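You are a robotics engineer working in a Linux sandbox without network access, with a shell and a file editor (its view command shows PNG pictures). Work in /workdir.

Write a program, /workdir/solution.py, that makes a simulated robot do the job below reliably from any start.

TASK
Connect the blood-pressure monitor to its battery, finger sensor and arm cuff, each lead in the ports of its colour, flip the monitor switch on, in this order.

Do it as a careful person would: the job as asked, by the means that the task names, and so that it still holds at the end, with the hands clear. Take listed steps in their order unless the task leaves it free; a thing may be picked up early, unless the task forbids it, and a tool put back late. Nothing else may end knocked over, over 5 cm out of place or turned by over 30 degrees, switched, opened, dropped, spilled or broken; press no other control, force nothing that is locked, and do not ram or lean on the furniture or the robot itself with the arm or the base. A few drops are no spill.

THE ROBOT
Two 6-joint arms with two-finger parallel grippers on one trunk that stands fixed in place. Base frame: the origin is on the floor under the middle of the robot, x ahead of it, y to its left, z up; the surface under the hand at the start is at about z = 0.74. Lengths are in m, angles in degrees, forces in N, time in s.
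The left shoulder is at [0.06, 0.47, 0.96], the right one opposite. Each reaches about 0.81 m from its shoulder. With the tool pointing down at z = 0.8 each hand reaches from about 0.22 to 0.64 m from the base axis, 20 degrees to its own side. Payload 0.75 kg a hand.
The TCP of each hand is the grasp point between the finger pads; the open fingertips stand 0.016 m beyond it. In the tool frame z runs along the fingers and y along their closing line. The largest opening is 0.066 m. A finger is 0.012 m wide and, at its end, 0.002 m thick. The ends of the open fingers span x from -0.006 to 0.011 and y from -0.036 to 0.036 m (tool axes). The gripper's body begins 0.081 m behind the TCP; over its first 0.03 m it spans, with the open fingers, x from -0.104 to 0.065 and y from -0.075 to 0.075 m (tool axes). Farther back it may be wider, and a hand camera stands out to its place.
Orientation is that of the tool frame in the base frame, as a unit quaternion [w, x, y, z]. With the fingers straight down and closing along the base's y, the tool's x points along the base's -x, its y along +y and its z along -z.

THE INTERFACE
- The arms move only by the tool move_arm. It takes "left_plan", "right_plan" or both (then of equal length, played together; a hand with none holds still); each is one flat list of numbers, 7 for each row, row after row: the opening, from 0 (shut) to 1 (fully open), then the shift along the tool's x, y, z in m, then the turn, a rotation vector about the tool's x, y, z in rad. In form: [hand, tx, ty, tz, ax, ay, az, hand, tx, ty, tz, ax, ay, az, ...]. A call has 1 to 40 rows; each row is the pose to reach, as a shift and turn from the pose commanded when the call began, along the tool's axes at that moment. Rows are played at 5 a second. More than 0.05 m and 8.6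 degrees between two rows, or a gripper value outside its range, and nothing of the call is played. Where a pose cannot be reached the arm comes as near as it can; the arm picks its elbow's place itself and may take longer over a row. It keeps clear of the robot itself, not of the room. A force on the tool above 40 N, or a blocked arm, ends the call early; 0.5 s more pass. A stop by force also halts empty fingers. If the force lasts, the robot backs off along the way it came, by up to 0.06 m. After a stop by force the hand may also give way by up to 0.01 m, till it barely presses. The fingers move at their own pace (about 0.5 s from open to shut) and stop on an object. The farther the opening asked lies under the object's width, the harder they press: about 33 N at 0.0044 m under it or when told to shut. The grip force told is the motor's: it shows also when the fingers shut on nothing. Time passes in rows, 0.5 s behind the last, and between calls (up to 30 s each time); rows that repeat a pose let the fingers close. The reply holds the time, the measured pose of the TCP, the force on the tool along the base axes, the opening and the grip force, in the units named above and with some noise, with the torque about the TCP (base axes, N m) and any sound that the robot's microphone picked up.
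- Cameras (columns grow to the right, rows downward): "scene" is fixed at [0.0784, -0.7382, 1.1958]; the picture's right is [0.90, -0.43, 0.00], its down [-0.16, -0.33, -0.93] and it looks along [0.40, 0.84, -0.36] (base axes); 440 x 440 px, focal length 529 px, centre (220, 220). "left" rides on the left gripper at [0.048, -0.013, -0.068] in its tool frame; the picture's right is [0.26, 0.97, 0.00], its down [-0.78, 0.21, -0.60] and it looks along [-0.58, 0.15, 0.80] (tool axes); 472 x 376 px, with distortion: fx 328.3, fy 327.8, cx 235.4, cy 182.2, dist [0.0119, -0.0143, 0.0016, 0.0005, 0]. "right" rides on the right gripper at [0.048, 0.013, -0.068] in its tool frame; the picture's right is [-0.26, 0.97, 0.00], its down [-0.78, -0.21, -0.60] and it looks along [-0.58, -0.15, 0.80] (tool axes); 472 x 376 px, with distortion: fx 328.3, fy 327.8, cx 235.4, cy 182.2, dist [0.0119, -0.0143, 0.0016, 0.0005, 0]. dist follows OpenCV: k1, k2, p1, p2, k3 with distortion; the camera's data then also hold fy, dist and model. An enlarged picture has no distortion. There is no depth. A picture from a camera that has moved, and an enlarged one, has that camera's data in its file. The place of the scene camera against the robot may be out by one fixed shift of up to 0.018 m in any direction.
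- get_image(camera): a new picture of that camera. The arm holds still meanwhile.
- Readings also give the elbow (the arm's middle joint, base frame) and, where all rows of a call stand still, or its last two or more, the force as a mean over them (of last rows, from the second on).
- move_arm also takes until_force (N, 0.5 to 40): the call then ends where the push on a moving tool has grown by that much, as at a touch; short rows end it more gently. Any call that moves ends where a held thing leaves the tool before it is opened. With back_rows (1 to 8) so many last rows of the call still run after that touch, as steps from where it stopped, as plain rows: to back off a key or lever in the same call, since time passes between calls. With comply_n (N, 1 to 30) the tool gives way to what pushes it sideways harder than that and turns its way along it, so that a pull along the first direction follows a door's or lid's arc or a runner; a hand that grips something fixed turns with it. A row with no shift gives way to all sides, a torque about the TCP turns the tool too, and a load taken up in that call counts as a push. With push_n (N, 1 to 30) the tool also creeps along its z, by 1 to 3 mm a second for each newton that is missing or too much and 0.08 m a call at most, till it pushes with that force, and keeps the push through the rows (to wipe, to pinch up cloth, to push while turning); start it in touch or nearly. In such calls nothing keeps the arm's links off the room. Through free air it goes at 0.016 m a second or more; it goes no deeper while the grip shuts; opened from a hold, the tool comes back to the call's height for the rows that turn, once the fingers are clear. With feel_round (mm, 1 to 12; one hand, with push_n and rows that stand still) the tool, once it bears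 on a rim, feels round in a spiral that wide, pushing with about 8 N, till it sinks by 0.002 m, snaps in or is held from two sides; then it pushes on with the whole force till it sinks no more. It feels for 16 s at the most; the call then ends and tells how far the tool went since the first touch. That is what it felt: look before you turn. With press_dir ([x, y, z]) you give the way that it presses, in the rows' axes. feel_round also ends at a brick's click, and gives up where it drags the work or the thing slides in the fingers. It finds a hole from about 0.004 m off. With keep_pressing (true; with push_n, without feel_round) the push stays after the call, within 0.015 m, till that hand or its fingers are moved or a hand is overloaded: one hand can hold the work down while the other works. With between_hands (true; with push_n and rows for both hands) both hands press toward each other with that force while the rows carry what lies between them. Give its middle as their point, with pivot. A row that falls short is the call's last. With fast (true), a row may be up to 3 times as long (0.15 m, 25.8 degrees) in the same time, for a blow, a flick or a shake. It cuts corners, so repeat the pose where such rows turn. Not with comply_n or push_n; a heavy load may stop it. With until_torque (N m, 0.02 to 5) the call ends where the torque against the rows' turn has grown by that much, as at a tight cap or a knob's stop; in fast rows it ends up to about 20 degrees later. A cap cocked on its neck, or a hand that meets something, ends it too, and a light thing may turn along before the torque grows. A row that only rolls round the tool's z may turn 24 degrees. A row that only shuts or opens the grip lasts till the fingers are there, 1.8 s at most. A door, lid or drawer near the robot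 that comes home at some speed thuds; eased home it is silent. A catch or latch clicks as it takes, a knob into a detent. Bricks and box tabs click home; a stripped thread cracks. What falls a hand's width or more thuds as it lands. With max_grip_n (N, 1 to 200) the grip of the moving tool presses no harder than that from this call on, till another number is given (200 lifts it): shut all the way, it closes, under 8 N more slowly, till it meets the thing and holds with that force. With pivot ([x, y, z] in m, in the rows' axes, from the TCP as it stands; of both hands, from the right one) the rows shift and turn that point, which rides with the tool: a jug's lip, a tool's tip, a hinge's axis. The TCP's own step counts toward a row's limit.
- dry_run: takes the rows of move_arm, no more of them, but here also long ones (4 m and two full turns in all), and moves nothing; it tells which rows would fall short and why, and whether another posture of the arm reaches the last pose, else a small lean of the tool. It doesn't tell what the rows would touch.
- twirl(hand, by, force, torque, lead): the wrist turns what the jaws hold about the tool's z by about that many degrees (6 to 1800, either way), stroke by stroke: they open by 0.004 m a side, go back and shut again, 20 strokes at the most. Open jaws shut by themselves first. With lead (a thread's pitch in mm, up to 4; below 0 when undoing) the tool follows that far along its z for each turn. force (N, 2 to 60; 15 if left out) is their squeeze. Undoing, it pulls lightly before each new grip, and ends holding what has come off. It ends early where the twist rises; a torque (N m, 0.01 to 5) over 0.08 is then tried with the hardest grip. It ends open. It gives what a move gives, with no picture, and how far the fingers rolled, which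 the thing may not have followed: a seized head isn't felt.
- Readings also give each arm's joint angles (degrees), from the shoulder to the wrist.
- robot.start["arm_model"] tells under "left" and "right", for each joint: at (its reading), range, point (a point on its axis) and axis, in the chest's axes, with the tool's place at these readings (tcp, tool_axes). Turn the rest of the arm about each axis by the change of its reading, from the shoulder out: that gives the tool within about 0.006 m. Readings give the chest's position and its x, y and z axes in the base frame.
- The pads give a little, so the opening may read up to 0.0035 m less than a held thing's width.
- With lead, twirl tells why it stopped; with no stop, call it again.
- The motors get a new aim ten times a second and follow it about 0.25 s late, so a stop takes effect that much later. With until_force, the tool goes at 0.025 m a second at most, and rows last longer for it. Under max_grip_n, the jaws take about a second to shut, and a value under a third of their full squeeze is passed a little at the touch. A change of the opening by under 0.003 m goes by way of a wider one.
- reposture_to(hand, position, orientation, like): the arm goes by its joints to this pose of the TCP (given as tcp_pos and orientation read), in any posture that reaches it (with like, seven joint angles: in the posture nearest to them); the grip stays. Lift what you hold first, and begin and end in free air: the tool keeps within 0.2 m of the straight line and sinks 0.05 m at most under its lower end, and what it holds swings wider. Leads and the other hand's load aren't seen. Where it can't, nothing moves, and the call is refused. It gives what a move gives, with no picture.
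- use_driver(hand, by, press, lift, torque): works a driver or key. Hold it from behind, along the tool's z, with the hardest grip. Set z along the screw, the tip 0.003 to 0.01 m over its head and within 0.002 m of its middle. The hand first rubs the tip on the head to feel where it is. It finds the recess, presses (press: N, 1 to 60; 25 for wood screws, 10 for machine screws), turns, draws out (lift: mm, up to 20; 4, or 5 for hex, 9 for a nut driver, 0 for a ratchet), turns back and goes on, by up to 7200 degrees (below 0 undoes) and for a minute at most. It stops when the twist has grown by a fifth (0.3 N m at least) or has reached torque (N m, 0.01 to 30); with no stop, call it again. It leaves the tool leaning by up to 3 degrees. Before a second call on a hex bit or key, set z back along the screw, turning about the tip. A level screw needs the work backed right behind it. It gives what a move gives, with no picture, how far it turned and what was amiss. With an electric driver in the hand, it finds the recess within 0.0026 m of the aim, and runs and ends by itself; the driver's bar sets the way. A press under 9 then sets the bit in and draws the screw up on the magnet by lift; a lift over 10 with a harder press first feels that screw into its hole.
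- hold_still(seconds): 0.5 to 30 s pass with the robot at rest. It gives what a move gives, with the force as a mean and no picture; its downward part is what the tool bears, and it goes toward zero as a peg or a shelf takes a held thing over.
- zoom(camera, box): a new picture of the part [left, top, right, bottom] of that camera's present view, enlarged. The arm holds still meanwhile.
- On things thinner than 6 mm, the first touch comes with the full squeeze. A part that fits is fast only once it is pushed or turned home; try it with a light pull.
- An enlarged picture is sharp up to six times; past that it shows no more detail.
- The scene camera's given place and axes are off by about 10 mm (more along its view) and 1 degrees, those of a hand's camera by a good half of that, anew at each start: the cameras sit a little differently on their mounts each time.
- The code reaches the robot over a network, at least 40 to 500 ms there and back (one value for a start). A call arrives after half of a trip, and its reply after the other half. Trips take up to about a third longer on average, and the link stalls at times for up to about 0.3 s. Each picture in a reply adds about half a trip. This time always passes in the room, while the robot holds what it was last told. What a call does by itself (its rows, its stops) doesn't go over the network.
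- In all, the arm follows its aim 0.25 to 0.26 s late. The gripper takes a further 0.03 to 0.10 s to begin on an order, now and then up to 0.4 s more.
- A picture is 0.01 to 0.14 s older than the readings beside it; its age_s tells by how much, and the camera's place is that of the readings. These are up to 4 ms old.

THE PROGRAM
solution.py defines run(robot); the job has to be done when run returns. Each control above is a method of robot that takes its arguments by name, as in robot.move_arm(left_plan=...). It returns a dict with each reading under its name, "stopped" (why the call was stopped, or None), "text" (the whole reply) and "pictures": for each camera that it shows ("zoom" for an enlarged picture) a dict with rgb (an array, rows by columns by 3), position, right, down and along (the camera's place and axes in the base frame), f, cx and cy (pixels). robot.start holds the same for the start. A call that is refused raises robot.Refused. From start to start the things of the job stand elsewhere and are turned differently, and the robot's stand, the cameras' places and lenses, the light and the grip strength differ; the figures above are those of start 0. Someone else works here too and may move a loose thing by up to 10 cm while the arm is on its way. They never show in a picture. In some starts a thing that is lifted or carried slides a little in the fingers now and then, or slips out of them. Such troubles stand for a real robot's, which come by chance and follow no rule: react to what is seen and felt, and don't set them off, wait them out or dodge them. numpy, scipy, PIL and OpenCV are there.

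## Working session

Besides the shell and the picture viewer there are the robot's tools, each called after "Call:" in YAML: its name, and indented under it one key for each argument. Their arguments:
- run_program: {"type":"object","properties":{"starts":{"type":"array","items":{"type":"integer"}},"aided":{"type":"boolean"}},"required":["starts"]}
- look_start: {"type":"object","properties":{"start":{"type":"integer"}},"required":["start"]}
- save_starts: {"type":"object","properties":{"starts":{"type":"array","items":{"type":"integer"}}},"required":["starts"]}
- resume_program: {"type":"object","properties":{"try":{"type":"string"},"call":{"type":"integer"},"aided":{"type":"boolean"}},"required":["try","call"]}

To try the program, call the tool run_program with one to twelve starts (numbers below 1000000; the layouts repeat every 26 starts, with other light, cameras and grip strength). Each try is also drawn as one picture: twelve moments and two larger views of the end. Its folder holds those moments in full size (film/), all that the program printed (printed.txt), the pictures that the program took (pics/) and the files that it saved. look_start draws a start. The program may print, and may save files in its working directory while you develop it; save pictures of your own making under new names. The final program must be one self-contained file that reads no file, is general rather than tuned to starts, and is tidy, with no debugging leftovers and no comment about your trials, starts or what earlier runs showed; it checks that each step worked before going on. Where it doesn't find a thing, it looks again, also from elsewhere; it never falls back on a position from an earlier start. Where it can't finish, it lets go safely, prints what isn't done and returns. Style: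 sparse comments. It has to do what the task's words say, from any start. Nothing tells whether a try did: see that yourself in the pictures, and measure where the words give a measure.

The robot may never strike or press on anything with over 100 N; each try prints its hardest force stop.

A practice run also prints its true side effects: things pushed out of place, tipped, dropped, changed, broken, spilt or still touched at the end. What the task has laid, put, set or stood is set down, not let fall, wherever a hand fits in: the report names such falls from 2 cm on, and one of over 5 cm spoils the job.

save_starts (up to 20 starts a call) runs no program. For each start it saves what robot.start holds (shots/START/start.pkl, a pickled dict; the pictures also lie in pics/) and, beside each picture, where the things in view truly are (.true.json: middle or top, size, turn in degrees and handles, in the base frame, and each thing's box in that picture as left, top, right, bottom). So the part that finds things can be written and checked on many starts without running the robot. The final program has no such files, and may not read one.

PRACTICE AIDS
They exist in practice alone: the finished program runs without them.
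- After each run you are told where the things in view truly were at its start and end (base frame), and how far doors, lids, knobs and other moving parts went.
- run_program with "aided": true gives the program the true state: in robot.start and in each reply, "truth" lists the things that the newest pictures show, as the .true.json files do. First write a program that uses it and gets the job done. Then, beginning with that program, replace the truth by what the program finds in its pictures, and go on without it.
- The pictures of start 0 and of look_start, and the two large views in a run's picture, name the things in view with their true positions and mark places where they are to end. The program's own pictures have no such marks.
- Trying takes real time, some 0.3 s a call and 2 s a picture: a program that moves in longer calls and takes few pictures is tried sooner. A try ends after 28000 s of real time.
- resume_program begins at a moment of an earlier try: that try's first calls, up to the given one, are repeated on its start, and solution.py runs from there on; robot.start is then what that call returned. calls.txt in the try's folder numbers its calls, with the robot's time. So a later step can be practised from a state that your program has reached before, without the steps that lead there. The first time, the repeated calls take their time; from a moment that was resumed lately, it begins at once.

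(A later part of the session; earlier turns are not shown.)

```bash
cd /workdir; cat dev/lib_vision.py
```

```text
def sample(image, uv):
    return map_coordinates(image, [uv[..., 1], uv[..., 0]], order=1, mode="nearest")


def inside(view, uv, margin=3):
    h, w = view.rgb.shape[:2]
    return (uv[..., 0] > margin) & (uv[..., 0] < w - 1 - margin) & (uv[..., 1] > margin) & (uv[..., 1] < h - 1 - margin)


def soften(r, strongly):
    """Residuals reshaped so that stray edges weigh little."""
    return np.sign(r) * np.sqrt(np.log1p(r * r) if strongly else 2 * np.hypot(1, r) - 2)


def falling_edges(image, uv, normals, span):
    """Where the image falls most steeply along each normal, and how steeply."""
    s = np.arange(-span, span + 0.01, 0.25)
    profiles = sample(image, uv[:, None] + normals[:, None] * s[None, :, None])
    slope = -4 * gaussian_filter1d(profiles, 3, axis=1, order=1, mode="nearest")
    best = (slope * (1 - 0.4 * (s / span) ** 2)).argmax(1)
    return uv + normals * s[best][:, None], slope[np.arange(len(uv)), best]


def outward(view, points, tangents, away):
    uv = view.pixels(points)
    t = unit(view.pixels(points + 1e-4 * tangents) - uv)
    n = np.c_[t[:, 1], -t[:, 0]]
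    return uv, n * np.sign(((view.pixels(points + 1e-4 * away) - uv) * n).sum(1))[:, None]


def seek(view, image, hidden, outline, centre, reach):
    """The ray to an outline's middle, after shifting the outline to where it fits the picture best."""
    scale = view.f / np.linalg.norm(centre - view.p)
    uv, normals = outward(view, *outline)
    r = np.arange(-reach, reach + 1e-4, 0.0006)
    shifts = np.stack(np.meshgrid(r, r), -1).reshape(-1, 1, 2)
    within, beyond = (uv + scale * (shifts + d * normals) for d in (-0.0009, 0.0009))
    seen = inside(view, beyond) & (sample(hidden, beyond) < 0.5) & (sample(hidden, within) < 0.5)
    step = np.tanh((sample(image, within) - sample(image, beyond)) / 0.3)
    best = ((step * seen).sum(1) / (seen.sum(1) + 0.2 * len(uv))).argmax()
    return unit(view.rays(view.pixels(centre) + scale * shifts[best])[0])


def finger_corners(gap, side):
    """Outline of a fingertip in the tool frame: outer edge, tip, inner edge."""
    c = np.array([[11.9, 8.2, 0.4], [8.8, 1.75, 15.4], [8.6, 0.0, 15.4], [-1.0, -0.1, 15.1], [-8.2, 1.9, -4.9]]) * 1e-3
    c[:, 1] = side * (c[:, 1] + gap / 2)
    return c


def finger_outline(gap):
    points, tangents, away = [], [], []
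    for side in (-1, 1):
        c = finger_corners(gap, side)
        for a, b in ((c[0], c[1]), (c[2], c[3]), (c[3], c[4])):
            p = a + (b - a) * np.linspace(0.12, 0.88, 10)[:, None]
            points.append(p)
            tangents.append(np.tile(unit(b - a), (10, 1)))
            away.append(p - (c[0] + c[4]) / 2)
    return np.vstack(points), np.vstack(tangents), np.vstack(away)


def fit_mount(view, gap):
    """The camera's true place on the gripper, from the fingertips in a view given in the tool frame."""
    grey = cv2.GaussianBlur(view.rgb.astype(np.float32).mean(2), (0, 0), 1.0)
    points, tangents, away = finger_outline(gap)
    _, normals = outward(view, points, tangents, away)
    r = np.arange(-0.021, 0.022, 0.0015)
    shifts = np.stack(np.meshgrid(r, r, r), -1).reshape(-1, 3)
    C = (points[::2] - shifts[:, None] - view.p) @ view.R
    uv = C[..., :2] / C[..., 2:] * view.f + view.K[:2, 2]
    log = np.log(grey + 10)
    contrast = np.clip(sample(log, uv + 4 * normals[::2]) - sample(log, uv - 4 * normals[::2]), -0.7, 0.7)
    x = np.r_[shifts[contrast.mean(1).argmax()], 0, 0, 0]

    def placed(x):
        return view.moved(rot(x[3:]), x[:3])

    for span in (8, 4, 3):
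        uv, normals = outward(placed(x), points, tangents, away)
        edges, steep = falling_edges(-grey, uv, normals, span)
        ok = steep > 0.4 * np.median(steep)
        fit = least_squares(lambda x: np.r_[((placed(x).pixels(points) - edges) * normals).sum(1) * ok / 0.3,
                                            x[:3] / 0.007, x[3:] / 0.007], x, loss="soft_l1", x_scale=1e-3)
        x = fit.x
    return placed(x), float(np.mean(ok & (np.abs(fit.fun[:len(ok)]) < 2)))


# Radius of the body, radius and length of the pin.
PLUGS = {"black": (0.007, 0.00275, 0.0095), "blue": (0.0065, 0.00175, 0.014), "orange": (0.0075, 0.0032, 0.030)}
HALF_BODY = 0.013


def tint(view, colour):
    """About 1 on the colour, about 0 on the bare table."""
    rgb = cv2.GaussianBlur(view.rgb.astype(np.float32), (0, 0), 0.7) / view.white
    r, g, b = rgb[..., 0], rgb[..., 1], rgb[..., 2]
    if colour == "blue":
        return (b - r) / (b + r + 0.15) / 0.6
    if colour == "orange":
        return (r - b) / (b + r + 0.15) / 0.7
    top = rgb.max(2)
    small = cv2.resize(top, None, fx=0.125, fy=0.125, interpolation=cv2.INTER_AREA)
    size = int(view.f / 200) * 2 + 5
    level = cv2.morphologyEx(small, cv2.MORPH_CLOSE, np.ones((size, size), np.uint8))
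    level = cv2.resize(cv2.blur(level, (3, 3)), top.shape[::-1])
    return (1 - top / np.maximum(level, 0.4)) / 0.7 - np.clip(2 * (top - rgb.min(2)) / (top + 0.2) - 0.5, 0, 1)


def other_colours(view, colour):
    return np.any([tint(view, c) > 0.45 for c in ("blue", "orange") if c != colour], axis=0).astype(np.float32)


def covered(view, colour):
    """Where the fingers or a lead of another colour hide the scene."""
    return np.maximum(view.finger_mask(), cv2.dilate(other_colours(view, colour), np.ones((3, 3), np.uint8)))


def across(axis):
    side = unit(np.cross(UP, axis))
    return side, np.cross(axis, side)


def plug_outline(view, colour, centre, axis):
    """Points on the silhouette of a plug's body, with tangents and outward directions."""
    radius = PLUGS[colour][0]
    eye = view.p - centre
    along = eye @ axis
    toward = unit(eye - along * axis)
    side = np.cross(axis, toward)
    graze = np.arccos(min(radius / np.linalg.norm(eye - along * axis), 0.99))
    points, tangents, away = [], [], []
    for sign in (-1, 1):
        out = np.cos(graze) * toward + sign * np.sin(graze) * side
        for s in np.linspace(-0.85, 0.85, 10) * HALF_BODY:
            points.append(centre + s * axis + radius * out)
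            tangents.append(axis)
            away.append(out)
    for end in (-1, 1):
        faces_eye = end * along > HALF_BODY
        arc = np.linspace(graze + 0.1, 2 * np.pi - graze - 0.1, 14) if faces_eye else np.linspace(-graze + 0.1, graze - 0.1, 14)
        for a in arc:
            out = np.cos(a) * toward + np.sin(a) * side
            if faces_eye and abs(np.sin(a)) * radius < (0.0045 if end < 0 else PLUGS[colour][1] + 0.0005):
                continue
            points.append(centre + end * HALF_BODY * axis + radius * out)
            tangents.append(np.cross(axis, out))
            away.append(end * axis)
    return np.array(points), np.array(tangents), np.array(away)


def fit_plug(view, colour, centre, axis):
    """Refine a plug's middle and axis on the edges of its body; also gives the share of edges that fit."""
    image, hidden = tint(view, colour), covered(view, colour)
    guess = centre
    for span in (0.004, 0.002, 0.001, 0.001):
        scale = view.f / np.linalg.norm(centre - view.p)
        points, tangents, away = plug_outline(view, colour, centre, axis)
        uv, normals = outward(view, points, tangents, away)
        edges, steep = falling_edges(image, uv, normals, max(span * scale, 2))
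        seen = inside(view, uv) & (sample(hidden, uv) + sample(hidden, edges) < 0.5)
        ok = seen & (steep > 0.05) & (sample(image, edges - normals * max(2, 0.001 * scale)) > 0.55)
        if ok.sum() < 8:
            return centre, axis, 0.0
        turns, local = np.array(across(axis)), points - centre

        def misfit(x):
            R = rot(x[3:] @ turns)
            off = ((view.pixels(centre + x[:3] + local @ R.T) - edges) * normals).sum(1)[ok]
            return np.r_[soften(off / max(0.0001 * scale, 0.3), False), (centre + x[:3] - guess) / 0.02,
                         (R @ axis)[2] / 0.05, x[4] / 0.3]

        fit = least_squares(misfit, np.zeros(5), x_scale=[1e-3] * 3 + [0.05] * 2, max_nfev=15)
        centre, axis = centre + fit.x[:3], rot(fit.x[3:] @ turns) @ axis
    return centre, axis, float((np.abs(fit.fun[:ok.sum()]) < soften(2.5, False)).sum() / max(seen.sum(), 0.6 * len(seen)))


def plug_template(colour):
    """Spots (along, sideways) round a lying plug, and the weight of its colour at each."""
    radius, _, pin = PLUGS[colour]
    body = [(s, t, 1 / 15) for s in np.linspace(-0.009, 0.009, 5) for t in (-0.004, 0, 0.004)]
    tail = [(s, 0, 0.12) for s in (-0.018, -0.023, -0.028, -0.033)]
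    flank = [(s, t * (radius + 0.005), -0.1) for s in np.linspace(-0.012, 0.012, 4) for t in (-1, 1)]
    neck = [(s, t * 0.008, -0.08) for s in (-0.024, 0.022) for t in (-1, 1)]
    nose = [(s, 0, -0.12) for s in (0.024, 0.028, 0.032, 0.036)]
    return np.array(body + tail + flank + neck + nose)


def find_plugs(view, colour, about=None):
    """Plugs lying on the table in a whole picture: (score, middle, axis), best first."""
    radius = PLUGS[colour][0]
    crossed = covered(view, colour) - view.finger_mask()
    image = np.clip(tint(view, colour) * 2 - 0.5, 0, 1) * (1 - covered(view, colour))
    thick = cv2.distanceTransform((image + crossed > 0.5).astype(np.uint8), cv2.DIST_L2, 5)
    v, u = np.nonzero((thick > 3) & (cv2.dilate(image, np.ones((5, 5), np.uint8)) > 0.5))
    if not len(u):
        return []
    spots = view.on_level(np.c_[u, v], TABLE + radius)
    size = thick[v, u] * ((spots - view.p) @ view.R[:, 2]) / view.f / radius
    spots = spots[(size > 0.6) & (size < 1.6) & (spots[:, 0] > 0.16) & (spots[:, 0] < 0.56) & (np.abs(spots[:, 1] - 0.02) < 0.41)]
    spots = np.unique(np.round(spots / 0.0015), axis=0) * 0.0015
    if not len(spots):
        return []
    template = plug_template(colour)
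    yaws = np.radians(np.arange(0, 360, 7.5)) if about is None else about + np.radians(np.arange(-30, 31, 5))
    scores = []
    for yaw in yaws:
        offsets = template[:, :1] * heading(yaw) + template[:, 1:2] * heading(yaw + np.pi / 2)
        uv = view.pixels(spots[:, None] + offsets).reshape(len(spots), -1, 2)
        scores.append(sample(image, uv) @ template[:, 2] + 0.6 * sample(crossed, uv) @ np.maximum(template[:, 2], 0))
    scores, found, tried, taken = np.array(scores), [], [], []
    for i in np.argsort(-scores.max(0)):
        score = float(scores[:, i].max())
        if score < 1.0 or len(tried) > 7:
            break
        if any(np.linalg.norm(spots[i] - c) < 0.012 for c in tried):
            continue
        tried.append(spots[i])
        centre, axis, share = fit_plug(view, colour, spots[i], heading(yaws[scores[:, i].argmax()]))
        if score + share > 2.05 and abs(centre[2] - TABLE) < 0.03 and all(np.linalg.norm(spots[i] - s) > 0.028 for s in taken):
            taken.append(spots[i])
            found.append((score + share, centre, axis))
    return sorted(found, key=lambda f: -f[0])


def edge_field(view, scale):
    """Edge directions as doubled angles, of size near 1 on the crest of any clear edge."""
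    log = cv2.GaussianBlur(np.log(view.rgb.astype(np.float32) + 14), (0, 0), 0.00013 * scale)
    field = ((cv2.Sobel(log, -1, 1, 0) + 1j * cv2.Sobel(log, -1, 0, 1)) ** 2).sum(2)
    size, window = np.abs(field), 2 * int(0.0005 * scale) + 1
    return field / (cv2.dilate(size, np.ones((window, window))) + 4 * np.median(size))


def crest(field, uv, normals):
    return (sample(field, uv) * (normals[..., 0] - 1j * normals[..., 1]) ** 2).real


def plug_edges(view, colour, centre, axis):
    """Points on a plug's rims and flanks as they show from behind, with tangents and outward directions."""
    radius, eye = PLUGS[colour][0], view.p - centre
    toward = unit(eye - (eye @ axis) * axis)
    graze = np.arccos(min(radius / (eye @ toward), 0.9))
    half = np.linspace(-1, 1, 16)
    # Angle round the axis, place along it and radius: front rim, rear rim, the sleeve's foot and its mouth, then flanks.
    arcs = [(graze * np.linspace(-1, 1, 24), HALF_BODY, radius), (2.3 * np.linspace(-1, 1, 32), -HALF_BODY, radius),
            (1.6 * half, -0.0148, 0.00415), (1.5 * half[::2] + 0.1, -0.025, 0.0029), (1.3 * half[::2] + 0.09, -0.0252, 0.00205)]
    lines = [(k * graze, 0.011 * half[::2], radius) for k in (-1, 1)]
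    lines += [(k * 1.6, -0.021 + 0.0035 * half[::3], 0.0034 + 0.00042 * half[::3]) for k in (-1, 1)]
    a, s, r = np.hstack([np.broadcast_arrays(*part) for part in arcs + lines])[..., None]
    out = np.cos(a) * toward + np.sin(a) * np.cross(axis, toward)
    tangents = np.where(np.arange(len(a))[:, None] < 88, np.cross(axis, out), axis)
    return centre + s * axis + r * out, tangents, out


def snap_plug(view, field, colour, centre, axis, guess, slack):
    """Draw a guess onto the nearest edges, held near the expected middle and axis; also gives how well it fits."""
    (c, n), (side, top), sight = guess, across(axis), unit(centre - view.p)
    scale, s = view.f / np.linalg.norm(centre - view.p), np.linspace(-1, 1, 21)
    known = block_diag([side, np.cross(sight, side), sight], np.eye(2)) / slack[:, None]
    for span in (0.0008, 0.0006, 0.0004, 0.0004, 0.0003):
        points, tangents, away = plug_edges(view, colour, c, n)
        uv, normals = outward(view, points, tangents, away)
        crests = crest(field, uv[:, None] + normals[:, None] * (s * span * scale)[:, None], normals[:, None])
        k = (crests * (1 - 0.4 * s ** 2)).argmax(1)
        weight = np.clip(crests[np.arange(len(k)), k], 0, 1) ** 0.5 * (np.abs(s[k]) < 1)
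        moves = [*np.eye(3), np.cross(points - c, side), np.cross(top, points - c)]
        J = np.array([((view.pixels(points + 1e-4 * m) - uv) * normals).sum(1) for m in moves]).T / 1e-4 / scale
        x, back = np.zeros(5), known @ np.r_[centre - c, (axis - n) @ top, (axis - n) @ side]
        for _ in range(5):
            w = weight / np.hypot(0.00012, J @ x - s[k] * span)
            x = np.linalg.lstsq(np.vstack([J * w[:, None], known]), np.r_[s[k] * span * w, back], rcond=None)[0]
        c, n = c + x[:3], rot(x[4] * top - x[3] * side) @ n
    return c, n, crest(field, *outward(view, *plug_edges(view, colour, c, n))).mean()


def fit_close(view, colour, centre, axis, reach):
    """Find a plug in an enlarged picture, within a reach sideways, upward, in distance, in pitch and in yaw."""
    distance = np.linalg.norm(centre - view.p)
    field, (side, top), sight = edge_field(view, view.f / distance), across(axis), unit(centre - view.p)
    blurred = np.pad(gaussian_filter(field, 0.0002 * view.f / distance), 300).astype(np.complex64)
    steps = (0.0004, 0.0004, 0.04 * distance, 0.025, 0.05)
    a, b, *others = (np.arange(-(r // step), r // step + 1) * step for r, step in zip(reach, steps))
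    shifts = (a[:, None, None] * side + b[:, None] * unit(np.cross(sight, side))).reshape(-1, 3)

    def cells(uv):
        return np.round(uv).astype(int) @ [1, blurred.shape[1]]

    moves, guesses = cells(view.pixels(centre + shifts) - view.pixels(centre))[:, None], []
    for farther, pitch, yaw in itertools.product(*others):
        c, n = centre + farther * sight, rot(yaw * top - pitch * side) @ axis
        uv, normals = outward(view, *plug_edges(view, colour, c, n))
        scores = (blurred.take(cells(uv + 300) + moves, mode="clip") * (normals @ [1, -1j]) ** 2).real.sum(1)
        guesses.append((scores.max(), c + shifts[scores.argmax()] * (1 + farther / distance), n))
    guesses.sort(key=lambda g: -g[0])
    return max((snap_plug(view, field, colour, centre, axis, g[1:], np.array(reach)) for g in guesses[:12]), key=lambda f: f[2])


RING = 0.014


def ring_tint(view, colour):
    if colour != "black":
        return tint(view, colour)
    return -np.log(cv2.GaussianBlur(view.rgb.astype(np.float32).max(2), (0, 0), 0.8) + 8)


def circle(centre, normal, radius, count=90):
    a = np.arange(count) * 2 * np.pi / count
    side, top = across(normal)
    out = np.cos(a)[:, None] * side + np.sin(a)[:, None] * top
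    return centre + radius * out, np.cross(normal, out), out


def fit_ring(view, colour, centre, normal, spans=(0.004, 0.002, 0.001), turn_slack=0.3, slack=0.05, depth_slack=0.05):
    """Refine a port's middle and inward direction on the rim of its coloured ring."""
    image, hidden = ring_tint(view, colour), covered(view, colour)
    centre0, normal0 = centre, normal
    for span in spans:
        scale = view.f / np.linalg.norm(centre - view.p)
        points, tangents, away = circle(centre, normal, RING)
        uv, normals = outward(view, points, tangents, away)
        edges, steep = falling_edges(image, uv, normals, max(span * scale, 2))
        ok = inside(view, uv) & (sample(hidden, uv) < 0.5) & (steep > 0.02)
        if ok.sum() < 15:
            return centre, normal, 0.0
        rays, turns = view.rays(edges[ok]), np.array(across(normal))

        def misfit(x):
            c, n = centre + x[:3], rot(x[3:] @ turns) @ normal
            hits = view.p + rays * ((c - view.p) @ n / (rays @ n))[:, None]
            off = np.linalg.norm(hits - c, axis=1) - RING
            return np.r_[soften(off / max(0.00005, 0.25 / scale), span <= 0.001), (c - centre0) / slack,
                         (c - centre0) @ normal0 / depth_slack, turns @ (n - normal0) / [turn_slack, min(turn_slack, 0.03)]]

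        fit = least_squares(misfit, np.zeros(5), x_scale=[1e-3] * 3 + [0.05] * 2, max_nfev=25)
        centre, normal = centre + fit.x[:3], rot(fit.x[3:] @ turns) @ normal
    return centre, normal, float((np.abs(fit.fun[:ok.sum()]) < soften(2.5, span <= 0.001)).sum() / len(ok))


def find_rings(view, colour, near, normal, reach):
    """Ports of a colour within reach of a guess, on an upright face: (share of rim seen, middle, inward)."""
    side, top = across(normal)
    a, b = np.meshgrid(np.arange(-reach - 0.025, reach + 0.025, 0.001), np.arange(-0.09, 0.09, 0.001))
    wall = near + a[..., None] * side + b[..., None] * top
    uv = view.pixels(wall).reshape(*a.shape, 2)
    seen = (inside(view, uv, 0) & (sample(view.finger_mask(), uv) < 0.5)).astype(np.float32)
    flat = sample(ring_tint(view, colour), uv).astype(np.float32)
    x, y = np.meshgrid(np.arange(-26, 27), np.arange(-26, 27))
    d, peaks = np.hypot(x, y), []

    def mean(kernel):
        kernel = kernel.astype(np.float32) / kernel.sum()
        share = cv2.filter2D(seen, -1, kernel, borderType=cv2.BORDER_CONSTANT)
        return np.where(share > 0.45, cv2.filter2D(flat * seen, -1, kernel, borderType=cv2.BORDER_CONSTANT)
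                        / np.maximum(share, 0.1), np.nan)

    sectors = [np.abs(wrap(np.arctan2(y, x) - k * np.pi / 3)) < np.pi / 6 for k in range(6)]
    for r in (11, 12.5, 14, 16, 18):
        steps = np.array([mean(s & (d > 0.55 * r) & (d < 0.9 * r)) - mean(s & (d > 1.1 * r) & (d < 1.35 * r))
                          for s in sectors])
        known = np.isfinite(steps).sum(0)
        score = np.nansum(np.clip(steps, -0.4, 0.4), 0) / np.maximum(known, 5)
        for i, j in zip(*np.nonzero((score > 0.15) & (score == cv2.dilate(score, np.ones((15, 15)))))):
            peaks.append((score[i, j], view.p + (wall[i, j] - view.p) * RING / (r * 0.001)))
    found, tried = [], []
    for _, guess in sorted(peaks, key=lambda p: -p[0]):
        if len(tried) > 7 or any(np.linalg.norm(unit(guess - view.p) - t) < 0.015 for t in tried):
            continue
        tried.append(unit(guess - view.p))
        centre, inward, share = fit_ring(view, colour, guess, normal, turn_slack=0.15)
        rim = view.pixels(circle(centre, inward, 1.25 * RING)[0])
        around = np.median([sample(view.rgb[..., k].astype(np.float32), rim) for k in range(3)], axis=1) / view.white
        plain = np.ptp(around) < 0.3 * around.max() and abs(centre[2] - near[2]) < 0.035
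        if share > 0.5 and plain and all(np.linalg.norm(centre - c) > 0.03 for _, c, _ in found):
            found.append((share - 3 * abs(centre[2] - near[2]), centre, inward))
    return sorted(found, key=lambda f: -f[0])


def refind_ring(view, colour, centre, normal, reach, **slacks):
    ray = seek(view, ring_tint(view, colour), covered(view, colour), circle(centre, normal, RING, 60), centre, reach)
    return fit_ring(view, colour, view.p + ray * ((centre - view.p) @ normal) / (ray @ normal), normal, **slacks)


ROCKER = np.array([0.0107, 0.016, 0.0036])


def blobs(mask):
    outlines = cv2.findContours(mask.astype(np.uint8), cv2.RETR_EXTERNAL, cv2.CHAIN_APPROX_NONE)[0]
    return [c[:, 0] for c in sorted(outlines, key=cv2.contourArea, reverse=True)]


def find_rocker(view, height, yaw):
    """The green rocker: the middle of its top, its axes, and how far along it the "I" lies."""
    rgb = cv2.GaussianBlur(view.rgb.astype(np.float32), (0, 0), 0.7) / view.white
    green = (rgb[..., 1] - rgb[..., [0, 2]].max(2)) / (rgb[..., 1] + 0.1)
    fits = (fit_rocker(view, green > least, height, yaw) for least in (0.2, 0.24, 0.28, 0.16))
    return next((f for f in fits if f), None)


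def fit_rocker(view, green, height, yaw):
    outlines = blobs(green)
    if not outlines:
        return None
    uv = outlines[0].astype(float)
    if len(uv) < 50 or not inside(view, uv).all():
        return None
    a = np.arange(36) * np.pi / 18
    ways = np.c_[np.cos(a), np.sin(a)]
    corners = np.array([[i, j, m] for i in (-1, 1) for j in (-1, 1) for m in (-1, 1)]) * (ROCKER - 0.0008)

    def axes(x):
        return rot(UP * x[3]) @ rot([x[4], x[5], 0])

    def misfit(x):
        extent = (view.pixels(x[:3] + corners @ axes(x).T) @ ways.T).max(0)
        off = (extent - (uv @ ways.T).max(0) - 0.5) * np.linalg.norm(x[:3] - view.p) / view.f + 0.0008
        return np.r_[off, 0.002 * x[5]]

    fit = least_squares(misfit, np.r_[view.on_level(uv.mean(0)[None], height)[0], yaw, 0, 0], x_scale=[1e-3] * 3 + [0.05] * 3)
    if np.std(fit.fun) > 0.0005:
        return None
    R = axes(fit.x)
    top = fit.x[:3] + ROCKER[2] * R[:, 2]
    face = cv2.erode(cv2.fillConvexPoly(np.zeros(green.shape, np.uint8), cv2.convexHull(outlines[0]), 1), np.ones((5, 5)))
    marks = [(view.on_level(m, top[2]) - top) @ R[:, 1] for m in blobs(face & (view.rgb[..., 0] > view.white[0]))[:2]]
    return top, R, min(marks, key=np.ptp).mean() if len(marks) == 2 else None
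```

```bash
cd /workdir; cat dev/rec.py dev/mk.sh dev/top.py dev/v3.py dev/tr.py dev/tx.py dev/replay.py dev/hook.sh dev/pp.py dev/ins.py dev/util.py; ls runs | tail -12; cat runs/024_start5/notes.txt | grep -v -E "feed|push|track" | cut -c1-170 | head -330
```

```text
# ---- dev only ----
import pickle, glob, traceback
REPLAY = HOOK = None
def last(cls):
    import gc
    return [o for o in gc.get_objects() if isinstance(o, cls)]
def _pack(r):
    r = dict(r); r['pictures'] = {k: dict(v, rgb=cv2.imencode('.png', np.asarray(v['rgb']))[1]) for k, v in r.get('pictures', {}).items()}
    return r
def _unpack(r):
    r = dict(r); r['pictures'] = {k: dict(v, rgb=cv2.imdecode(v['rgb'], 1)) for k, v in r.get('pictures', {}).items()}
    return r
class Rec:
    def __init__(s, robot, old=None, n=0):
        s.robot, s.old, s.n, s.log, s.Refused = robot, old, n, [], getattr(robot, 'Refused', RuntimeError)
        s.start = _unpack(old['start']) if old else robot.start
        s.truth = s.start.get('truth')
    def __getattr__(s, name):
        def call(**kw):
            i = len(s.log)
            if i < s.n:
                nm, _, r = s.old['log'][i]
                if nm != name: raise SystemExit(f'replay differs at {i+1}: {nm} / {name}')
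                if isinstance(r, str): s.log.append((name, kw, r)); raise s.Refused(r)
                r = _unpack(r)
            else:
                global HOOK
                if HOOK:
                    import sys
                    h, HOOK = HOOK, None
                    f, names = sys._getframe(), {}
                    while f: names = {**f.f_locals, **names}; names.update({type(v).__name__: v for v in f.f_locals.values()}); f = f.f_back
                    h(names); s.robot = None; raise RuntimeError('hook done')
                if s.robot is None: raise SystemExit('end of record')
                try: r = getattr(s.robot, name)(**kw)
                except s.Refused as e: s.log.append((name, kw, str(e))); raise
            s.log.append((name, kw, _pack(r)))
            if r.get('pictures') and r.get('truth'): s.truth = r['truth']
            return r
        return call
_run = run
def run(robot):
    global REC
    np.set_printoptions(precision=1, suppress=True, linewidth=200)
    old, n = None, 0
    if REPLAY:
        old, n = pickle.load(open(glob.glob(f'/workdir/runs/{REPLAY[0]}/rec.pkl')[0], 'rb')), REPLAY[1]
    REC = Rec(robot, old, n)
    try: _run(REC)
    except SystemExit: pass
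    except Exception: print(traceback.format_exc()[-900:] if 'hook done' not in traceback.format_exc() else '')
    finally:
        if robot is not None: pickle.dump(dict(start=_pack(REC.start), log=REC.log), open('rec.pkl', 'wb'))
NOTES = []
def note(*a): NOTES.append(f'{len(REC.log):3d} ' + ' '.join(str(x) for x in a))
_run2 = run
def run(robot):
    try: _run2(robot)
    finally:
        if robot is not None:
            open('notes.txt', 'w').write('\n'.join(NOTES) + '\n')
            if not REPLAY: print('\n'.join(l for l in NOTES if any(k in l for k in ('FAILED', 'taken', 'FEEL', 'MISS', 'CROSSED'))))
cd /workdir; cat dev/lib_motion.py dev/lib_vision.py dev/lib_hand.py "$@" > solution.py; python3 -m py_compile solution.py
"""top-down maps of lookout views: top.py cols RUN:calls ... ('all' = every look of a 'loose' note)"""
from off import *
import re
ims=[];lab=[]
X,Y=np.meshgrid(np.arange(0.58,0.14,-0.0015),np.arange(0.40,-0.42,-0.0015),indexing='ij')
P=np.stack([X,Y,0*X+0.745],-1)
for a in sys.argv[2:]:
    run,I=a.split(':'); Z={i:v for i,n,kw,r,v in loadrec(run) if v}
    if I=='all': I=','.join(l.split()[0] for l in open(f'/workdir/runs/{run}/notes.txt') if ' loose ' in l)
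    for i in eval('['+I+']'):
        v=Z[max(k for k in Z if k<=i)]; uv=v.pixels(P).reshape(*X.shape,2).astype(np.float32); uv[((P-v.p)@v.R[:,2]<0.05)]=-9
        C=(P-v.p)@v.R; uv[np.hypot(C[...,0],C[...,1])>1.1*C[...,2]]=-9
        im=cv2.remap(bright(v),uv[...,0],uv[...,1],cv2.INTER_LINEAR)
        for x in(0.2,0.3,0.4,0.5):
            for y in np.arange(-0.4,0.41,0.1): cv2.drawMarker(im,(int((0.4-y)/0.0015),int((0.58-x)/0.0015)),(0,0,255) if abs(y)<0.01 else (0,160,0),0,5)
        ims.append(im); lab.append(f'{run[9:]}:{i}')
mont(ims,int(sys.argv[1]),'m.png',labels=lab)
from off import *
ims=[];lab=[]
for a in sys.argv[3:]:
    run,I=a.split(':'); Z={i:v for i,n,kw,r,v in loadrec(run) if v}
    for i in eval('['+I+']'): ims.append(bright(Z[i])); lab.append(f'{run[9:]}:{i}')
mont(ims,int(sys.argv[1]),'m.png',float(sys.argv[2]),labels=lab)
import sys,pickle,glob,numpy as np
old=pickle.load(open(glob.glob(f'/workdir/runs/{sys.argv[1]}/rec.pkl')[0],'rb')); last={}
for i,(n,kw,r) in enumerate(old['log']):
    if isinstance(r,str): print(i+1,'REFUSED',n,r[:150]); continue
    if r.get('stopped'): print(i+1,'STOP',r['stopped'][:70])
    if not r['pictures']: continue
    for t in r.get('truth',[]):
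        if t['name'] in('battery pack','blood-pressure monitor','finger sensor','arm cuff'):
            v=np.r_[np.array(t['centre'][:2])*1e3,t['yaw']+90]
            if t['name'] not in last or np.abs(v-last[t['name']]).max()>1.5: print(i+1,t['name'],v.round()); last[t['name']]=v
import sys,pickle,glob,numpy as np
old=pickle.load(open(glob.glob(f'/workdir/runs/{sys.argv[1]}/rec.pkl')[0],'rb'))
np.set_printoptions(precision=1,suppress=True,linewidth=200)
for i in eval(sys.argv[2]):
    n,kw,r=old['log'][i-1]
    if isinstance(r,str): print(i,n,r); continue
    side=[k[:-5] for k in kw if k.endswith('_plan')]
    if not side: print(i,n,kw.get('camera')); continue
    s=side[0]; pl=np.reshape(kw[s+'_plan'],(-1,7))
    print(i,s,len(pl),'open %.2f'%pl[-1,0],pl[-1,1:4]*1e3,'p',np.array(r[s+'_tcp_pos'])*1e3,'F',r[s+'_wrist_force'],'gap',r[s+'_finger_gap'],r[s+'_grip_force'],np.array(r[s+'_joint angles'])[[0,1,3,4,5,6]] if len(sys.argv)>3 else '',(r['stopped'] or '')[:int(sys.argv[3]) if len(sys.argv)>3 else 20],[l for l in r['text'].split('\n') if l.startswith('heard')] or '')
"""offline replay of a run with its own solution.py; usage: g=load('012'); patch; go(g,'012')"""
import glob,sys
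def load(run,own=True):
    g={'__name__':'sol'}; f=glob.glob(f'/workdir/runs/{run}*/solution.py')[0] if own else '/workdir/solution.py'
    exec(compile(open(f).read(),f,'exec'),g); return g
def go(g,run,n=10**6):
    import pickle
    g['REPLAY']=(run,min(n,len(pickle.load(open(glob.glob(f'/workdir/runs/{run}*/rec.pkl')[0],'rb'))['log'])))
    try: g['run'](None)
    except SystemExit as e: print(e)
# usage: hook.sh RUN N hookfile   (old run's own code + fresh rec.py + hook)
cd /workdir; sed '/^# ---- dev only ----/,$d' runs/$1/solution.py > solution.py; cat dev/rec.py dev/$3 >> solution.py; echo "REPLAY=('$1',$2)" >> solution.py; python3 -m py_compile solution.py
import sys,re,glob
for run in [r for a in sys.argv[2:] for r in sorted(glob.glob(f'/workdir/runs/{a}'))]:
    o=''
    for l in open(f'{run}/notes.txt').read().split('\n'):
        w=l.split()
        if len(w)<2: continue
        if w[1]=='==': col=w[2]
        if w[1]=='port': y=re.search(r'\[(.*?)\]',l)[1].split()[1]
        if w[1]=='aim': o=''
        if w[1]=='feed' and float(w[2])>-1.5: o+=' '+w[2]; a=re.search(r'\[(.*?)\]',l)[1].split()[1:]
        if w[1]=='push': o+=f' {w[2]}:{w[3]}'; b=re.search(r'\[(.*?)\]',l)[1].split()[1:]
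        if (w[1]=='MISS' or 'snap' in l) and o:
            if col in sys.argv[1]: print(run.split('start')[1],w[0],col[:3],y.split('.')[0],'MISS' if w[1]=='MISS' else 'ok',o,'|',*a,'|',*b)
            o=''
"""per insertion attempt: true pose of plug against the port at the last look, and outcome"""
import sys,pickle,numpy as np,re,glob
HL={'black':.024,'blue':.026,'orange':.034}
DEV={'black':'battery pack','blue':'finger sensor','orange':'arm cuff'}
OFF={'black':.075,'blue':-.075,'orange':0}
for run in [r.split('/')[-1] for a in sys.argv[1:] for r in sorted(glob.glob(f'/workdir/runs/{a}'))]:
    log=pickle.load(open(f'/workdir/runs/{run}/rec.pkl','rb'))['log']
    N=open(f'/workdir/runs/{run}/notes.txt').read().split('\n'); col=None; dev={}; last=None
    T={}
    for i,(n,kw,r) in enumerate(log):
        if not isinstance(r,str) and r['pictures']:
            for t in r['truth']:
                if 'plug' not in t['name']: dev[t['name']]=t
            T[i+1]=(kw['camera'] if 'camera' in kw else None,r,dict(dev))
    for k,l in enumerate(N):
        w=l.split()
        if len(w)<2: continue
        if w[1]=='==': col=w[2]
        if w[1]=='track': last=int(w[0]); lastk=k
        if w[1]=='lying': tl=[float(w[-1])]
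        if w[1]=='held': tl.append(float(re.search(r'\] ([\d.-]+)',l)[1]))
        if (w[1]=='MISS' or 'snap' in l) and last:
            side,r,dev=T[last]; pic=list(r['pictures'].values())[0]; p=np.array(pic['position'])+.08*np.array(pic['along'])
            pl=min((t for t in r['truth'] if t['name']==col+' plug'),key=lambda t:np.linalg.norm(t['centre']-p))
            best=None
            for name,o in((DEV[col],0),('blood-pressure monitor',OFF[col])):
                d=dev[name]; y=np.radians(d['yaw']+90); a=np.array([np.cos(y),np.sin(y),0]); s=np.array([-a[1],a[0],0])
                c=np.array(d['centre'])-.065*a+o*s; c[2]=.785
                y2,t2=np.radians(pl['yaw']+90),np.radians(pl['tilt']-90)
                tip=np.array(pl['centre'])+HL[col]*np.array([np.cos(y2),np.sin(y2),np.sin(t2)])
                e=tip-c
                if best is None or np.linalg.norm(e)<best[0]: best=(np.linalg.norm(e),name[:6],e@a*1e3,e@s*1e3,e[2]*1e3,pl['yaw']-d['yaw'],pl['tilt']-90,(pl['centre'][2]-.785)*1e3)
            f=N[lastk+1].split('feed')[-1][:24]
            fmax=max([int(x.split()[2]) for x in N[lastk:k+1] if ' push ' in x] or [0])
            print(run[4:].ljust(8),'%3d'%last,side[0],col.ljust(6),'%s depth %5.1f side %4.1f up %4.1f dyaw %3d tilt %3d cz %2d'%best[1:],'| read',f.ljust(24),'MISS' if w[1]=='MISS' else 'ok  ','F',fmax,tl[0],tl[-1]); last=None
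import json,glob,sys,numpy as np,cv2
sys.path.insert(0,'/workdir/dev')
from base import *
from mont import mont
from scipy.ndimage import map_coordinates, gaussian_filter1d
from scipy.optimize import least_squares
np.set_printoptions(precision=4,suppress=True,linewidth=170)
def load(f):
    d=json.load(open(f[:-4]+'.json')); d['rgb']=cv2.imread(f)[...,::-1].copy(); return Pic(d)
def ring_edge(pic,c,r0,n=180,span=0.3):
    im=cv2.GaussianBlur(pic.rgb.astype(np.float32),(0,0),1.0)
    a=np.arange(n)*2*np.pi/n; rs=np.arange(r0*(1-span),r0*(1+span),0.25)
    U=c[0]+np.cos(a)[:,None]*rs; V=c[1]+np.sin(a)[:,None]*rs
    P=np.stack([map_coordinates(im[...,k],[V,U],order=1,mode='nearest') for k in range(3)],-1)
    g=np.linalg.norm(gaussian_filter1d(P,4,axis=1,order=1),axis=-1)
    i=g.argmax(1); r=rs[i]
    return np.c_[c[0]+np.cos(a)*r,c[1]+np.sin(a)*r]
def circle_pose(pic,pts,n0,rad=0.013,asp=1.0):
    d=pic.crays(pts); m=d.mean(0); z=rad/np.linalg.norm(d-m,axis=1).mean()
    def un(x):
        return m*z+x[:3]*1e-3, Rot.from_rotvec(np.cross(n0,[0,0,1])*0+[x[3],x[4],0]).apply(n0)
    def res(x):
        c,n=un(x); P=d*((c@n)/(d@n))[:,None]
        return (np.linalg.norm(P-c,axis=1)-rad)*1e3
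    r=least_squares(res,np.zeros(5),loss='soft_l1',f_scale=0.05)
    return (*un(r.x),np.std(r.fun))
018_start23
019_start23
020_start23
021_start23
022_start23
023_start0
024_start0
024_start11
024_start14
024_start20
024_start23
024_start5
 12 black (0.99, [549, 140, 786]) (0.99, [520, 271, 788]) (0.68, [652, 203, 779]) (0.99, [545, 144, 780]) (0.59, [521, -400, 793])
 12 blue (0.99, [551, -11, 780]) (0.96, [545, -2, 771]) (0.96, [494, -128, 770]) (0.6, [552, -154, 793]) (0.98, [496, -120, 776])
 12 orange (0.98, [549, 67, 779]) (0.98, [540, 74, 778]) (0.95, [528, -285, 769])
 14 loose orange -0.01 ([448, 28, 747], -28) ([417, -26, 747], -29)
 14 stow [410.   72.5] [410. -64.]
 14 == black
 17 loose black 0.18 ([421, 205, 747], 12) ([435, 148, 747], 9)
 17 cover 0.0
 22 port [527.8 150.9 788.8] [57.2  1.6  1.8] 1.0
 24 plugs ([428, 159, 750], 10) ([397, 202, 759], 30)
 25 plug [-9.  11.2 91.7] [-40.5   0.3  40.5] 68 [ 2.7 -2.2  3.4]
 28 plug [14.9 -0.6 34.7] [-40.4  -0.2  40.7] 67 [-6.7  9.9  7.2]
 32 plug [ 6.3 -0.3 11. ] [-40.8  -0.2  40.2] 65 [-6.4 10.8  6.6]
 32 lying [ 6.3 -0.  11. ] 44.6
 35 held [  3.2   0.1 -19.1] 30.3 43 0.0 12.1
 41 FAILED black plug slid in the fingers
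 41 == black
 45 loose black 0.18 ([421, 205, 747], 12) ([436, 147, 747], 10)
 45 cover 0.0
 50 port [528.3 151.1 789.6] [57.2  1.6  2. ] 1.0
 52 plugs ([429, 159, 750], 10) ([400, 203, 759], 29)
 53 plug [-11.1  11.7  91. ] [-40.6   0.5  40.4] 67 [-4.8 12.3  4.7]
 56 plug [12.4 -1.4 33.4] [-40.7  -0.2  40.3] 68 [-6.6  9.9  6.8]
 59 plug [ 5.  -0.2 10.1] [-40.6  -0.2  40.4] 65 [-7.7 10.1  8.7]
 59 lying [ 5.  -0.  10.1] 44.8
 62 held [  3.7   0.2 -10.9] 44.6 51 0.0 13.0
 64 held [  3.8   0.1 -10.9] 44.5 41 0.0 13.0
 66 held [  4.    0.1 -10.9] 44.3 45 0.0 13.0
 66 aim -33.7 [ 0.  -0.6 -0.8]
 68 held [  3.8   0.1 -10.9] 44.3 44 0.0 13.0
 68 aim -20.3 [-0.1  1.8  0.5]
 74 held [  3.8   0.1 -10.9] 44.3 48 0.0 12.8
 78 held [  3.7   0.1 -10.9] 44.4 48 0.0 12.8
 82 held [  3.6   0.1 -10.9] 44.4 50 0.0 12.8
101 == black
105 loose black 0.21 ([424, 207, 747], 5)
105 cover 0.0
110 port [507.2 276.8 790.9] [57.   5.   2.4] 1.0
112 plugs ([422, 216, 751], 8)
113 plug [-10.4  10.8  90.1] [-41.4  -0.1  39.7] 66 [-4.1 11.6  4.9]
116 plug [15.  -0.  35.3] [-41.4  -0.1  39.6] 65 [-7.1  7.5  6.4]
119 plug [ 4.9 -0.2 10.3] [-40.7   0.2  40.3] 62 [-7.6  8.2  9.1]
119 lying [ 4.9 -0.  10.3] 44.7
122 held [  2.9   0.2 -10.7] 44.0 50 0.0 12.8
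124 held [  3.    0.1 -10.6] 43.5 43 0.0 12.8
126 held [  3.1   0.1 -10.6] 43.5 45 0.0 12.8
126 aim -36.3 [ 0.   0.6 -1.8]
128 held [  3.3   0.1 -10.6] 43.5 45 0.0 12.8
128 aim -20.2 [ 0.  -0.3 -0.4]
133 held [  2.9   0.1 -10.6] 43.5 46 0.0 12.8
138 held [  3.    0.1 -10.6] 43.4 46 0.0 12.8
141 held [  3.4   0.2 -10.7] 43.6 45 0.0 12.8
162 loose orange 0.0 ([452, 21, 747], -25) ([423, -33, 747], -25)
162 stow [410.   69.8] [410.  -66.7]
165 loose -1 [410.  -63.8] ([417, -24, 747], -28) ([447, 29, 747], -29)
169 plugs ([423, -27, 747], -26) ([455, 28, 745], -31)
170 plug [-13.   -1.2  93.8] [-40.7   1.7  40.2] 65 [-4.1 12.9  5.1]
173 plug [11.4 -1.4 31.4] [-40.9  -0.5  40.1] 64 [-7.1 12.4  7.9]
176 plug [ 4.  -0.8 11. ] [-40.8  -0.1  40.2] 62 [-7.8 13.   9.3]
176 lying [ 4. -0. 11.] 44.6
177 move left [410.  -63.8 747. ] -14 [-5.1 -0.5  1.1]
189 loose -1 [410.  -63.2] ([411, -66, 747], -37) ([446, 29, 747], -31)
192 loose 1 [410.   67.8] ([457, 19, 747], -29) ([421, -77, 747], -36)
196 plugs ([449, 25, 746], -31)
197 plug [-2.2  0.4 85.8] [-40.7  -0.6  40.4] 65 [-6.6  9.8  5.5]
200 plug [12.1 -1.8 32.9] [-40.9  -0.1  40.2] 62 [-6.4  9.5  8.5]
203 plug [ 4.1 -0.2 10.6] [-40.9   0.   40.1] 58 [-7.2 12.2  8.1]
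203 lying [ 4.1 -0.  10.6] 44.5
204 move left [410.   67.8 747. ] 0 [-16.    6.9   2.3]
208 FAILED stow stopped on the way
212 loose 1 [410.   67.2] ([457, 17, 747], -28) ([426, -79, 747], -34)
216 plugs ([450, 24, 747], -29)
217 plug [-0.5  2.4 87.5] [-40.6  -1.   40.4] 64 [-5.9 11.9  4.2]
220 plug [14.3 -2.  31.7] [-40.5  -0.3  40.5] 62 [-6.8 11.   7.9]
223 plug [ 4.5 -0.6  9.8] [-40.9   0.   40.1] 60 [-7.2 11.5  8.8]
223 lying [ 4.5 -0.   9.8] 44.4
224 move left [410.   67.2 747. ] 0 [-13.    8.    2.6]
235 loose 1 [410.  66.] ([422, 60, 747], -30)
235 == blue
238 loose blue -0.19 ([433, -167, 747], -22) ([408, -224, 747], -22)
238 cover 0.03
243 port [532.9  -8.9 783.4] [57.3 -1.3 -0.5] 1.0
245 plugs ([408, -236, 738], -21) ([431, -176, 740], -23)
246 plug [-9.1 -7.1 97.7] [-39.8  -0.3  41.2] 70 [ 7.4 12.9 -9.5]
249 plug [12.7  0.1 34.1] [-39.9  -0.1  41.1] 71 [ -7.4 -11.1   5.9]
252 plug [ 5.7  0.9 12.1] [-40.8  -0.5  40.3] 69 [ -7.5 -11.5   7.1]
252 lying [ 5.7  0.  12.1] 44.7
255 held [  3.7  -0.1 -11.6] 44.5 53 0.0 11.8
259 held [  3.8  -0.1 -11.7] 43.4 48 0.0 11.9
261 held [  3.8  -0.  -11.6] 43.3 46 0.0 11.9
261 aim -34.1 [-0.  -0.8 -2.5]
263 held [  4.   -0.1 -11.7] 43.2 46 0.0 11.9
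263 aim -19.7 [0.  0.6 0.3]
268 held [  3.8  -0.1 -11.7] 43.2 46 0.0 11.9
271 held [  4.   -0.1 -11.7] 43.2 48 0.0 11.9
277 held [  3.9  -0.1 -11.6] 43.2 48 0.0 11.9
293 MISS blue
296 held [  2.4  -0.1 -11.2] 41.3 51 0.0 11.8
298 held [  2.5  -0.  -11.1] 41.1 47 0.0 11.8
298 aim -34.1 [-0.  -0.7  0.1]
300 held [  2.5  -0.1 -11.1] 41.0 47 0.0 11.8
300 aim -19.4 [ 0.   0.6 -0.2]
305 held [  2.6  -0.1 -11.2] 41.0 46 0.0 11.8
309 held [  2.8  -0.1 -11.2] 40.9 44 0.0 11.8
315 held [  2.4  -0.  -11.1] 40.9 46 0.0 11.8
334 == blue
338 loose blue -0.22 ([408, -220, 747], -52)
338 cover 0.06
343 port [ 486.7 -130.1  783.4] [56.9 -6.5 -0.4] 1.0
345 plugs ([406, -232, 739], -53)
346 plug [ -9.4  -9.2 103.2] [-39.8  -1.5  41.2] 69 [ -8.3 -14.8   4.6]
349 plug [13.6  0.2 33.5] [-39.6   0.   41.4] 72 [ -6.5 -10.3   6. ]
352 plug [ 4.8  1.  11.8] [-40.8   0.2  40.3] 67 [ -8.1 -10.9   7.1]
352 lying [ 4.8  0.  11.8] 44.7
355 held [  4.6  -0.1 -11.2] 44.7 52 0.0 11.7
359 held [  4.6  -0.  -11.2] 44.6 52 0.0 11.7
361 held [  4.8  -0.1 -11.2] 44.5 52 0.0 11.7
361 aim -33.1 [-0.1 -0.9 -0.6]
363 held [  4.7  -0.1 -11.2] 44.5 48 0.0 11.7
363 aim -20.1 [-0.  -0.2 -1.3]
368 held [  4.3  -0.  -11.1] 44.5 50 0.0 11.7
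373 held [  4.7  -0.1 -11.2] 44.4 52 0.0 11.7
377 held [  4.8  -0.1 -11.2] 44.4 53 0.0 11.7
402 MISS blue
405 held [  4.1  -0.1 -10.6] 43.2 53 0.0 11.6
407 held [  3.9  -0.1 -10.6] 43.1 51 0.0 11.6
407 aim -38.8 [0.1 0.9 0.2]
409 held [  4.1  -0.1 -10.6] 43.1 50 0.0 11.6
409 aim -19.1 [ 0.   0.3 -0.4]
414 held [  3.7  -0.  -10.5] 43.2 49 0.0 11.6
419 held [  3.9  -0.1 -10.5] 43.1 50 0.0 11.6
423 held [  4.   -0.  -10.6] 43.1 49 0.0 11.6
437 MISS blue
440 held [  4.1  -0.1 -10.6] 42.9 51 0.0 11.6
442 held [  4.   -0.1 -10.6] 42.9 50 0.0 11.6
442 aim -35.5 [ 0.2  1.8 -0.2]
444 held [  4.1  -0.1 -10.6] 42.8 49 0.0 11.6
444 aim -19.9 [-0.1 -0.6  0.1]
449 held [  3.6  -0.  -10.5] 42.9 49 0.0 11.6
454 held [  3.9  -0.  -10.6] 42.8 52 0.0 11.6
459 held [  4.   -0.  -10.6] 42.9 53 0.0 11.6
470 MISS blue
473 held [  4.2  -0.1 -10.6] 42.7 50 0.0 11.6
475 held [  4.   -0.  -10.6] 42.7 50 0.0 11.6
475 aim -34.5 [-0.3 -2.4 -0. ]
477 held [  4.2  -0.1 -10.6] 42.6 49 0.0 11.6
477 aim -20.5 [ 0.2  1.6 -0.3]
482 held [  3.8  -0.  -10.5] 42.7 50 0.0 11.6
486 held [  4.   -0.  -10.6] 42.7 52 0.0 11.6
491 held [  4.1  -0.1 -10.6] 42.7 51 0.0 11.6
504 MISS blue
513 FAILED blue plug would not go home
513 == blue
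517 loose blue -0.22 ([408, -221, 747], -55)
517 cover 0.05
522 port [ 495.4 -143.4  783.1] [57.2 -2.8 -0.4] 1.0
524 plugs ([406, -231, 739], -56)
525 plug [ -8.   -8.3 101.2] [-39.6  -2.   41.4] 70 [ -9.  -14.8   4.5]
528 plug [11.6  1.5 33.4] [-39.9  -0.2  41.2] 71 [ -7.4 -11.6   7.4]
532 plug [ 4.9 -0.  12.2] [-40.6  -0.2  40.5] 67 [ 6.9 12.8 -3.5]
532 lying [ 4.9 -0.  12.2] 44.9
535 held [  4.2  -0.1 -11.6] 44.9 49 0.0 11.7
539 held [  4.2  -0.  -11.3] 43.9 51 0.0 11.7
541 held [  4.4  -0.1 -11.4] 43.8 50 0.0 11.7
541 aim -34.3 [ 0.   0.3 -0.4]
543 held [  4.3  -0.1 -11.3] 43.8 50 0.0 11.7
543 aim -19.7 [-0.  -0.8 -0.9]
548 held [  3.9  -0.  -11.2] 43.9 49 0.0 11.7
552 held [  4.3  -0.1 -11.3] 43.8 50 0.0 11.7
558 held [  4.3  -0.1 -11.3] 43.8 50 0.0 11.7
579 MISS blue
582 held [  4.   -0.1 -11.3] 45.8 52 0.0 11.7
584 held [  4.3  -0.1 -11.3] 45.7 52 0.0 11.7
584 aim -37.1 [0.1 1.5 0.1]
586 held [  4.2  -0.1 -11.3] 45.7 51 0.0 11.7
586 aim -21.1 [ 0.   0.1 -0.1]
591 held [  4.2  -0.1 -11.3] 45.7 50 0.0 11.7
595 held [  4.3  -0.1 -11.3] 45.7 52 0.0 11.7
600 held [  4.3  -0.1 -11.3] 45.7 53 0.0 11.7
622 == orange
626 loose orange -0.0 ([414, 70, 747], -32) ([402, -57, 747], -50)
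626 cover 0.08
626 CROSSED [7.8 6.3 0. ]
630 plugs ([423, 59, 750], -31)
632 plugs ([420, 62, 749], -31)
633 plug [-3.  -0.4 85.5] [-41.2   0.2  39.8] 66 [-6.4 10.   5.5]
636 plug [15.3 -2.2 33.8] [-40.8  -0.   40.2] 64 [-4.9  8.2  7.9]
639 plug [ 4.6 -0.5 10.3] [-41.2  -0.3  39.8] 64 [-6.4 10.7  8.4]
639 lying [ 4.6 -0.  10.3] 44.1
640 move left [453.2 102.2 747. ] 0 [-2.  -4.6  3.3]
647 == orange
651 loose orange 0.01 ([465, 95, 747], -3) ([408, -65, 747], -47)
651 cover 0.07
651 CROSSED [-0.1 10.   0. ]
655 plugs ([459, 99, 748], -4)
656 plug [-4.   4.6 87.9] [-40.9  -0.6  40.1] 64 [-4.7 12.9  5. ]
659 plug [11.5 -1.2 32.8] [-41.3  -0.3  39.7] 66 [-8.1  9.   6.5]
663 plug [ 4.8 -0.5 11.1] [-41.3  -0.2  39.7] 62 [-6.2  7.5  1.2]
663 lying [ 4.8 -0.  11.1] 43.8
664 move left [464.7 145.4 747. ] 0 [-13.7   3.5   3.1]
671 == orange
675 loose orange 0.01 ([481, 157, 747], 7) ([408, -65, 747], -47)
675 cover 0.08
680 port [528.8  76.1 788.1] [57.3  1.9  0.9] 1.0
682 plugs ([459, 151, 748], 3)
684 plugs ([469, 151, 749], 5)
685 plug [-10.3   0.9  92.7] [-41.3   0.1  39.7] 50 [  7.3 -10.8  -8.7]
688 plug [12.  -2.1 33. ] [-41.4  -0.1  39.6] 57 [-6.7 10.2  6.8]
691 plug [ 4.2 -0.8 10.7] [-41.    0.2  40. ] 62 [-5.4 10.2  6.9]
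691 lying [ 4.2 -0.  10.7] 44.3
694 held [  4.8   0.1 -10.2] 43.8 40 0.0 13.5
698 held [  3.6   0.1 -10.1] 44.5 36 0.0 13.5
700 held [  3.6   0.  -10. ] 44.2 37 0.0 13.5
700 aim -33.6 [-0.   0.4  0.4]
702 held [ 3.2 -0.1 -9.9] 43.8 38 0.0 13.5
702 aim -20.4 [ 0.  -1.5  1.4]
707 held [  3.5   0.  -10. ] 44.2 38 0.0 13.5
711 held [ 3.2 -0.1 -9.9] 44.1 36 0.0 13.5
715 held [ 3.  -0.1 -9.8] 44.0 38 0.0 13.5
738 == orange
743 loose orange -0.07 ([401, -53, 747], -48)
747 plugs ([407, -62, 747], -47)
748 plug [-13.3  -0.8  98.5] [-40.6   1.7  40.4] 65 [-5.8 10.8  6.9]
751 plug [20.6 -0.  31.6] [-39.5   0.2  41.5] 60 [-4.4  6.8  7.8]
754 plug [ 5.  -1.  10.4] [-40.9   1.   40.1] 65 [-4.5 11.6  8.9]
754 lying [ 5.  -0.  10.4] 44.5
755 move left [360. -60. 747.] 0 [-4.3  0.3 -1.1]
762 == orange
767 loose orange -0.06 ([361, -64, 747], -50)
767 cover 0.06
772 port [ 518.5 -288.2  785. ] [57.3 -0.1  0.3] 1.0
772 FAILED orange pose out of reach
772 == orange
776 loose orange -0.06 ([361, -63, 747], -50)
776 cover 0.08
781 port [ 518.4 -288.1  784.9] [57.3 -0.1  0.3] 1.0
781 FAILED orange pose out of reach
781 == orange
785 loose orange -0.06 ([361, -63, 747], -50)
785 cover 0.05
790 port [ 518.4 -287.9  784.5] [57.3 -0.1  0.2] 1.0
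790 FAILED orange pose out of reach
790 == orange
794 loose orange -0.06 ([360, -63, 747], -50)
794 cover 0.06
799 port [ 518.6 -288.   784.9] [57.3 -0.1  0.2] 1.0
799 FAILED orange pose out of reach
799 == orange
803 loose orange -0.06 ([361, -63, 747], -50)
803 cover 0.07
808 port [ 518.4 -288.2  784.6] [57.3 -0.1  0.2] 1.0
808 FAILED orange pose out of reach
808 == orange
812 loose orange -0.06 ([361, -63, 747], -50)
812 cover 0.07
812 CROSSED [8.1 5.9 0. ]
816 plugs ([369, -74, 748], -49)
817 plug [-16.1   1.   99.3] [-40.7   1.9  40.3] 65 [-5.4 11.6  5.8]
820 plug [16.6  2.4 31.4] [-40.3   0.7  40.7] 65 [-5.   9.   9.3]
824 plug [ 4.7  0.1 11.2] [-40.7   0.7  40.3] 63 [-1.7  9.2  9.1]
824 lying [ 4.7  0.  11.2] 44.7
825 move left [401.8 -34.1 747. ] 0 [-1.5 -1.3  0.7]
```

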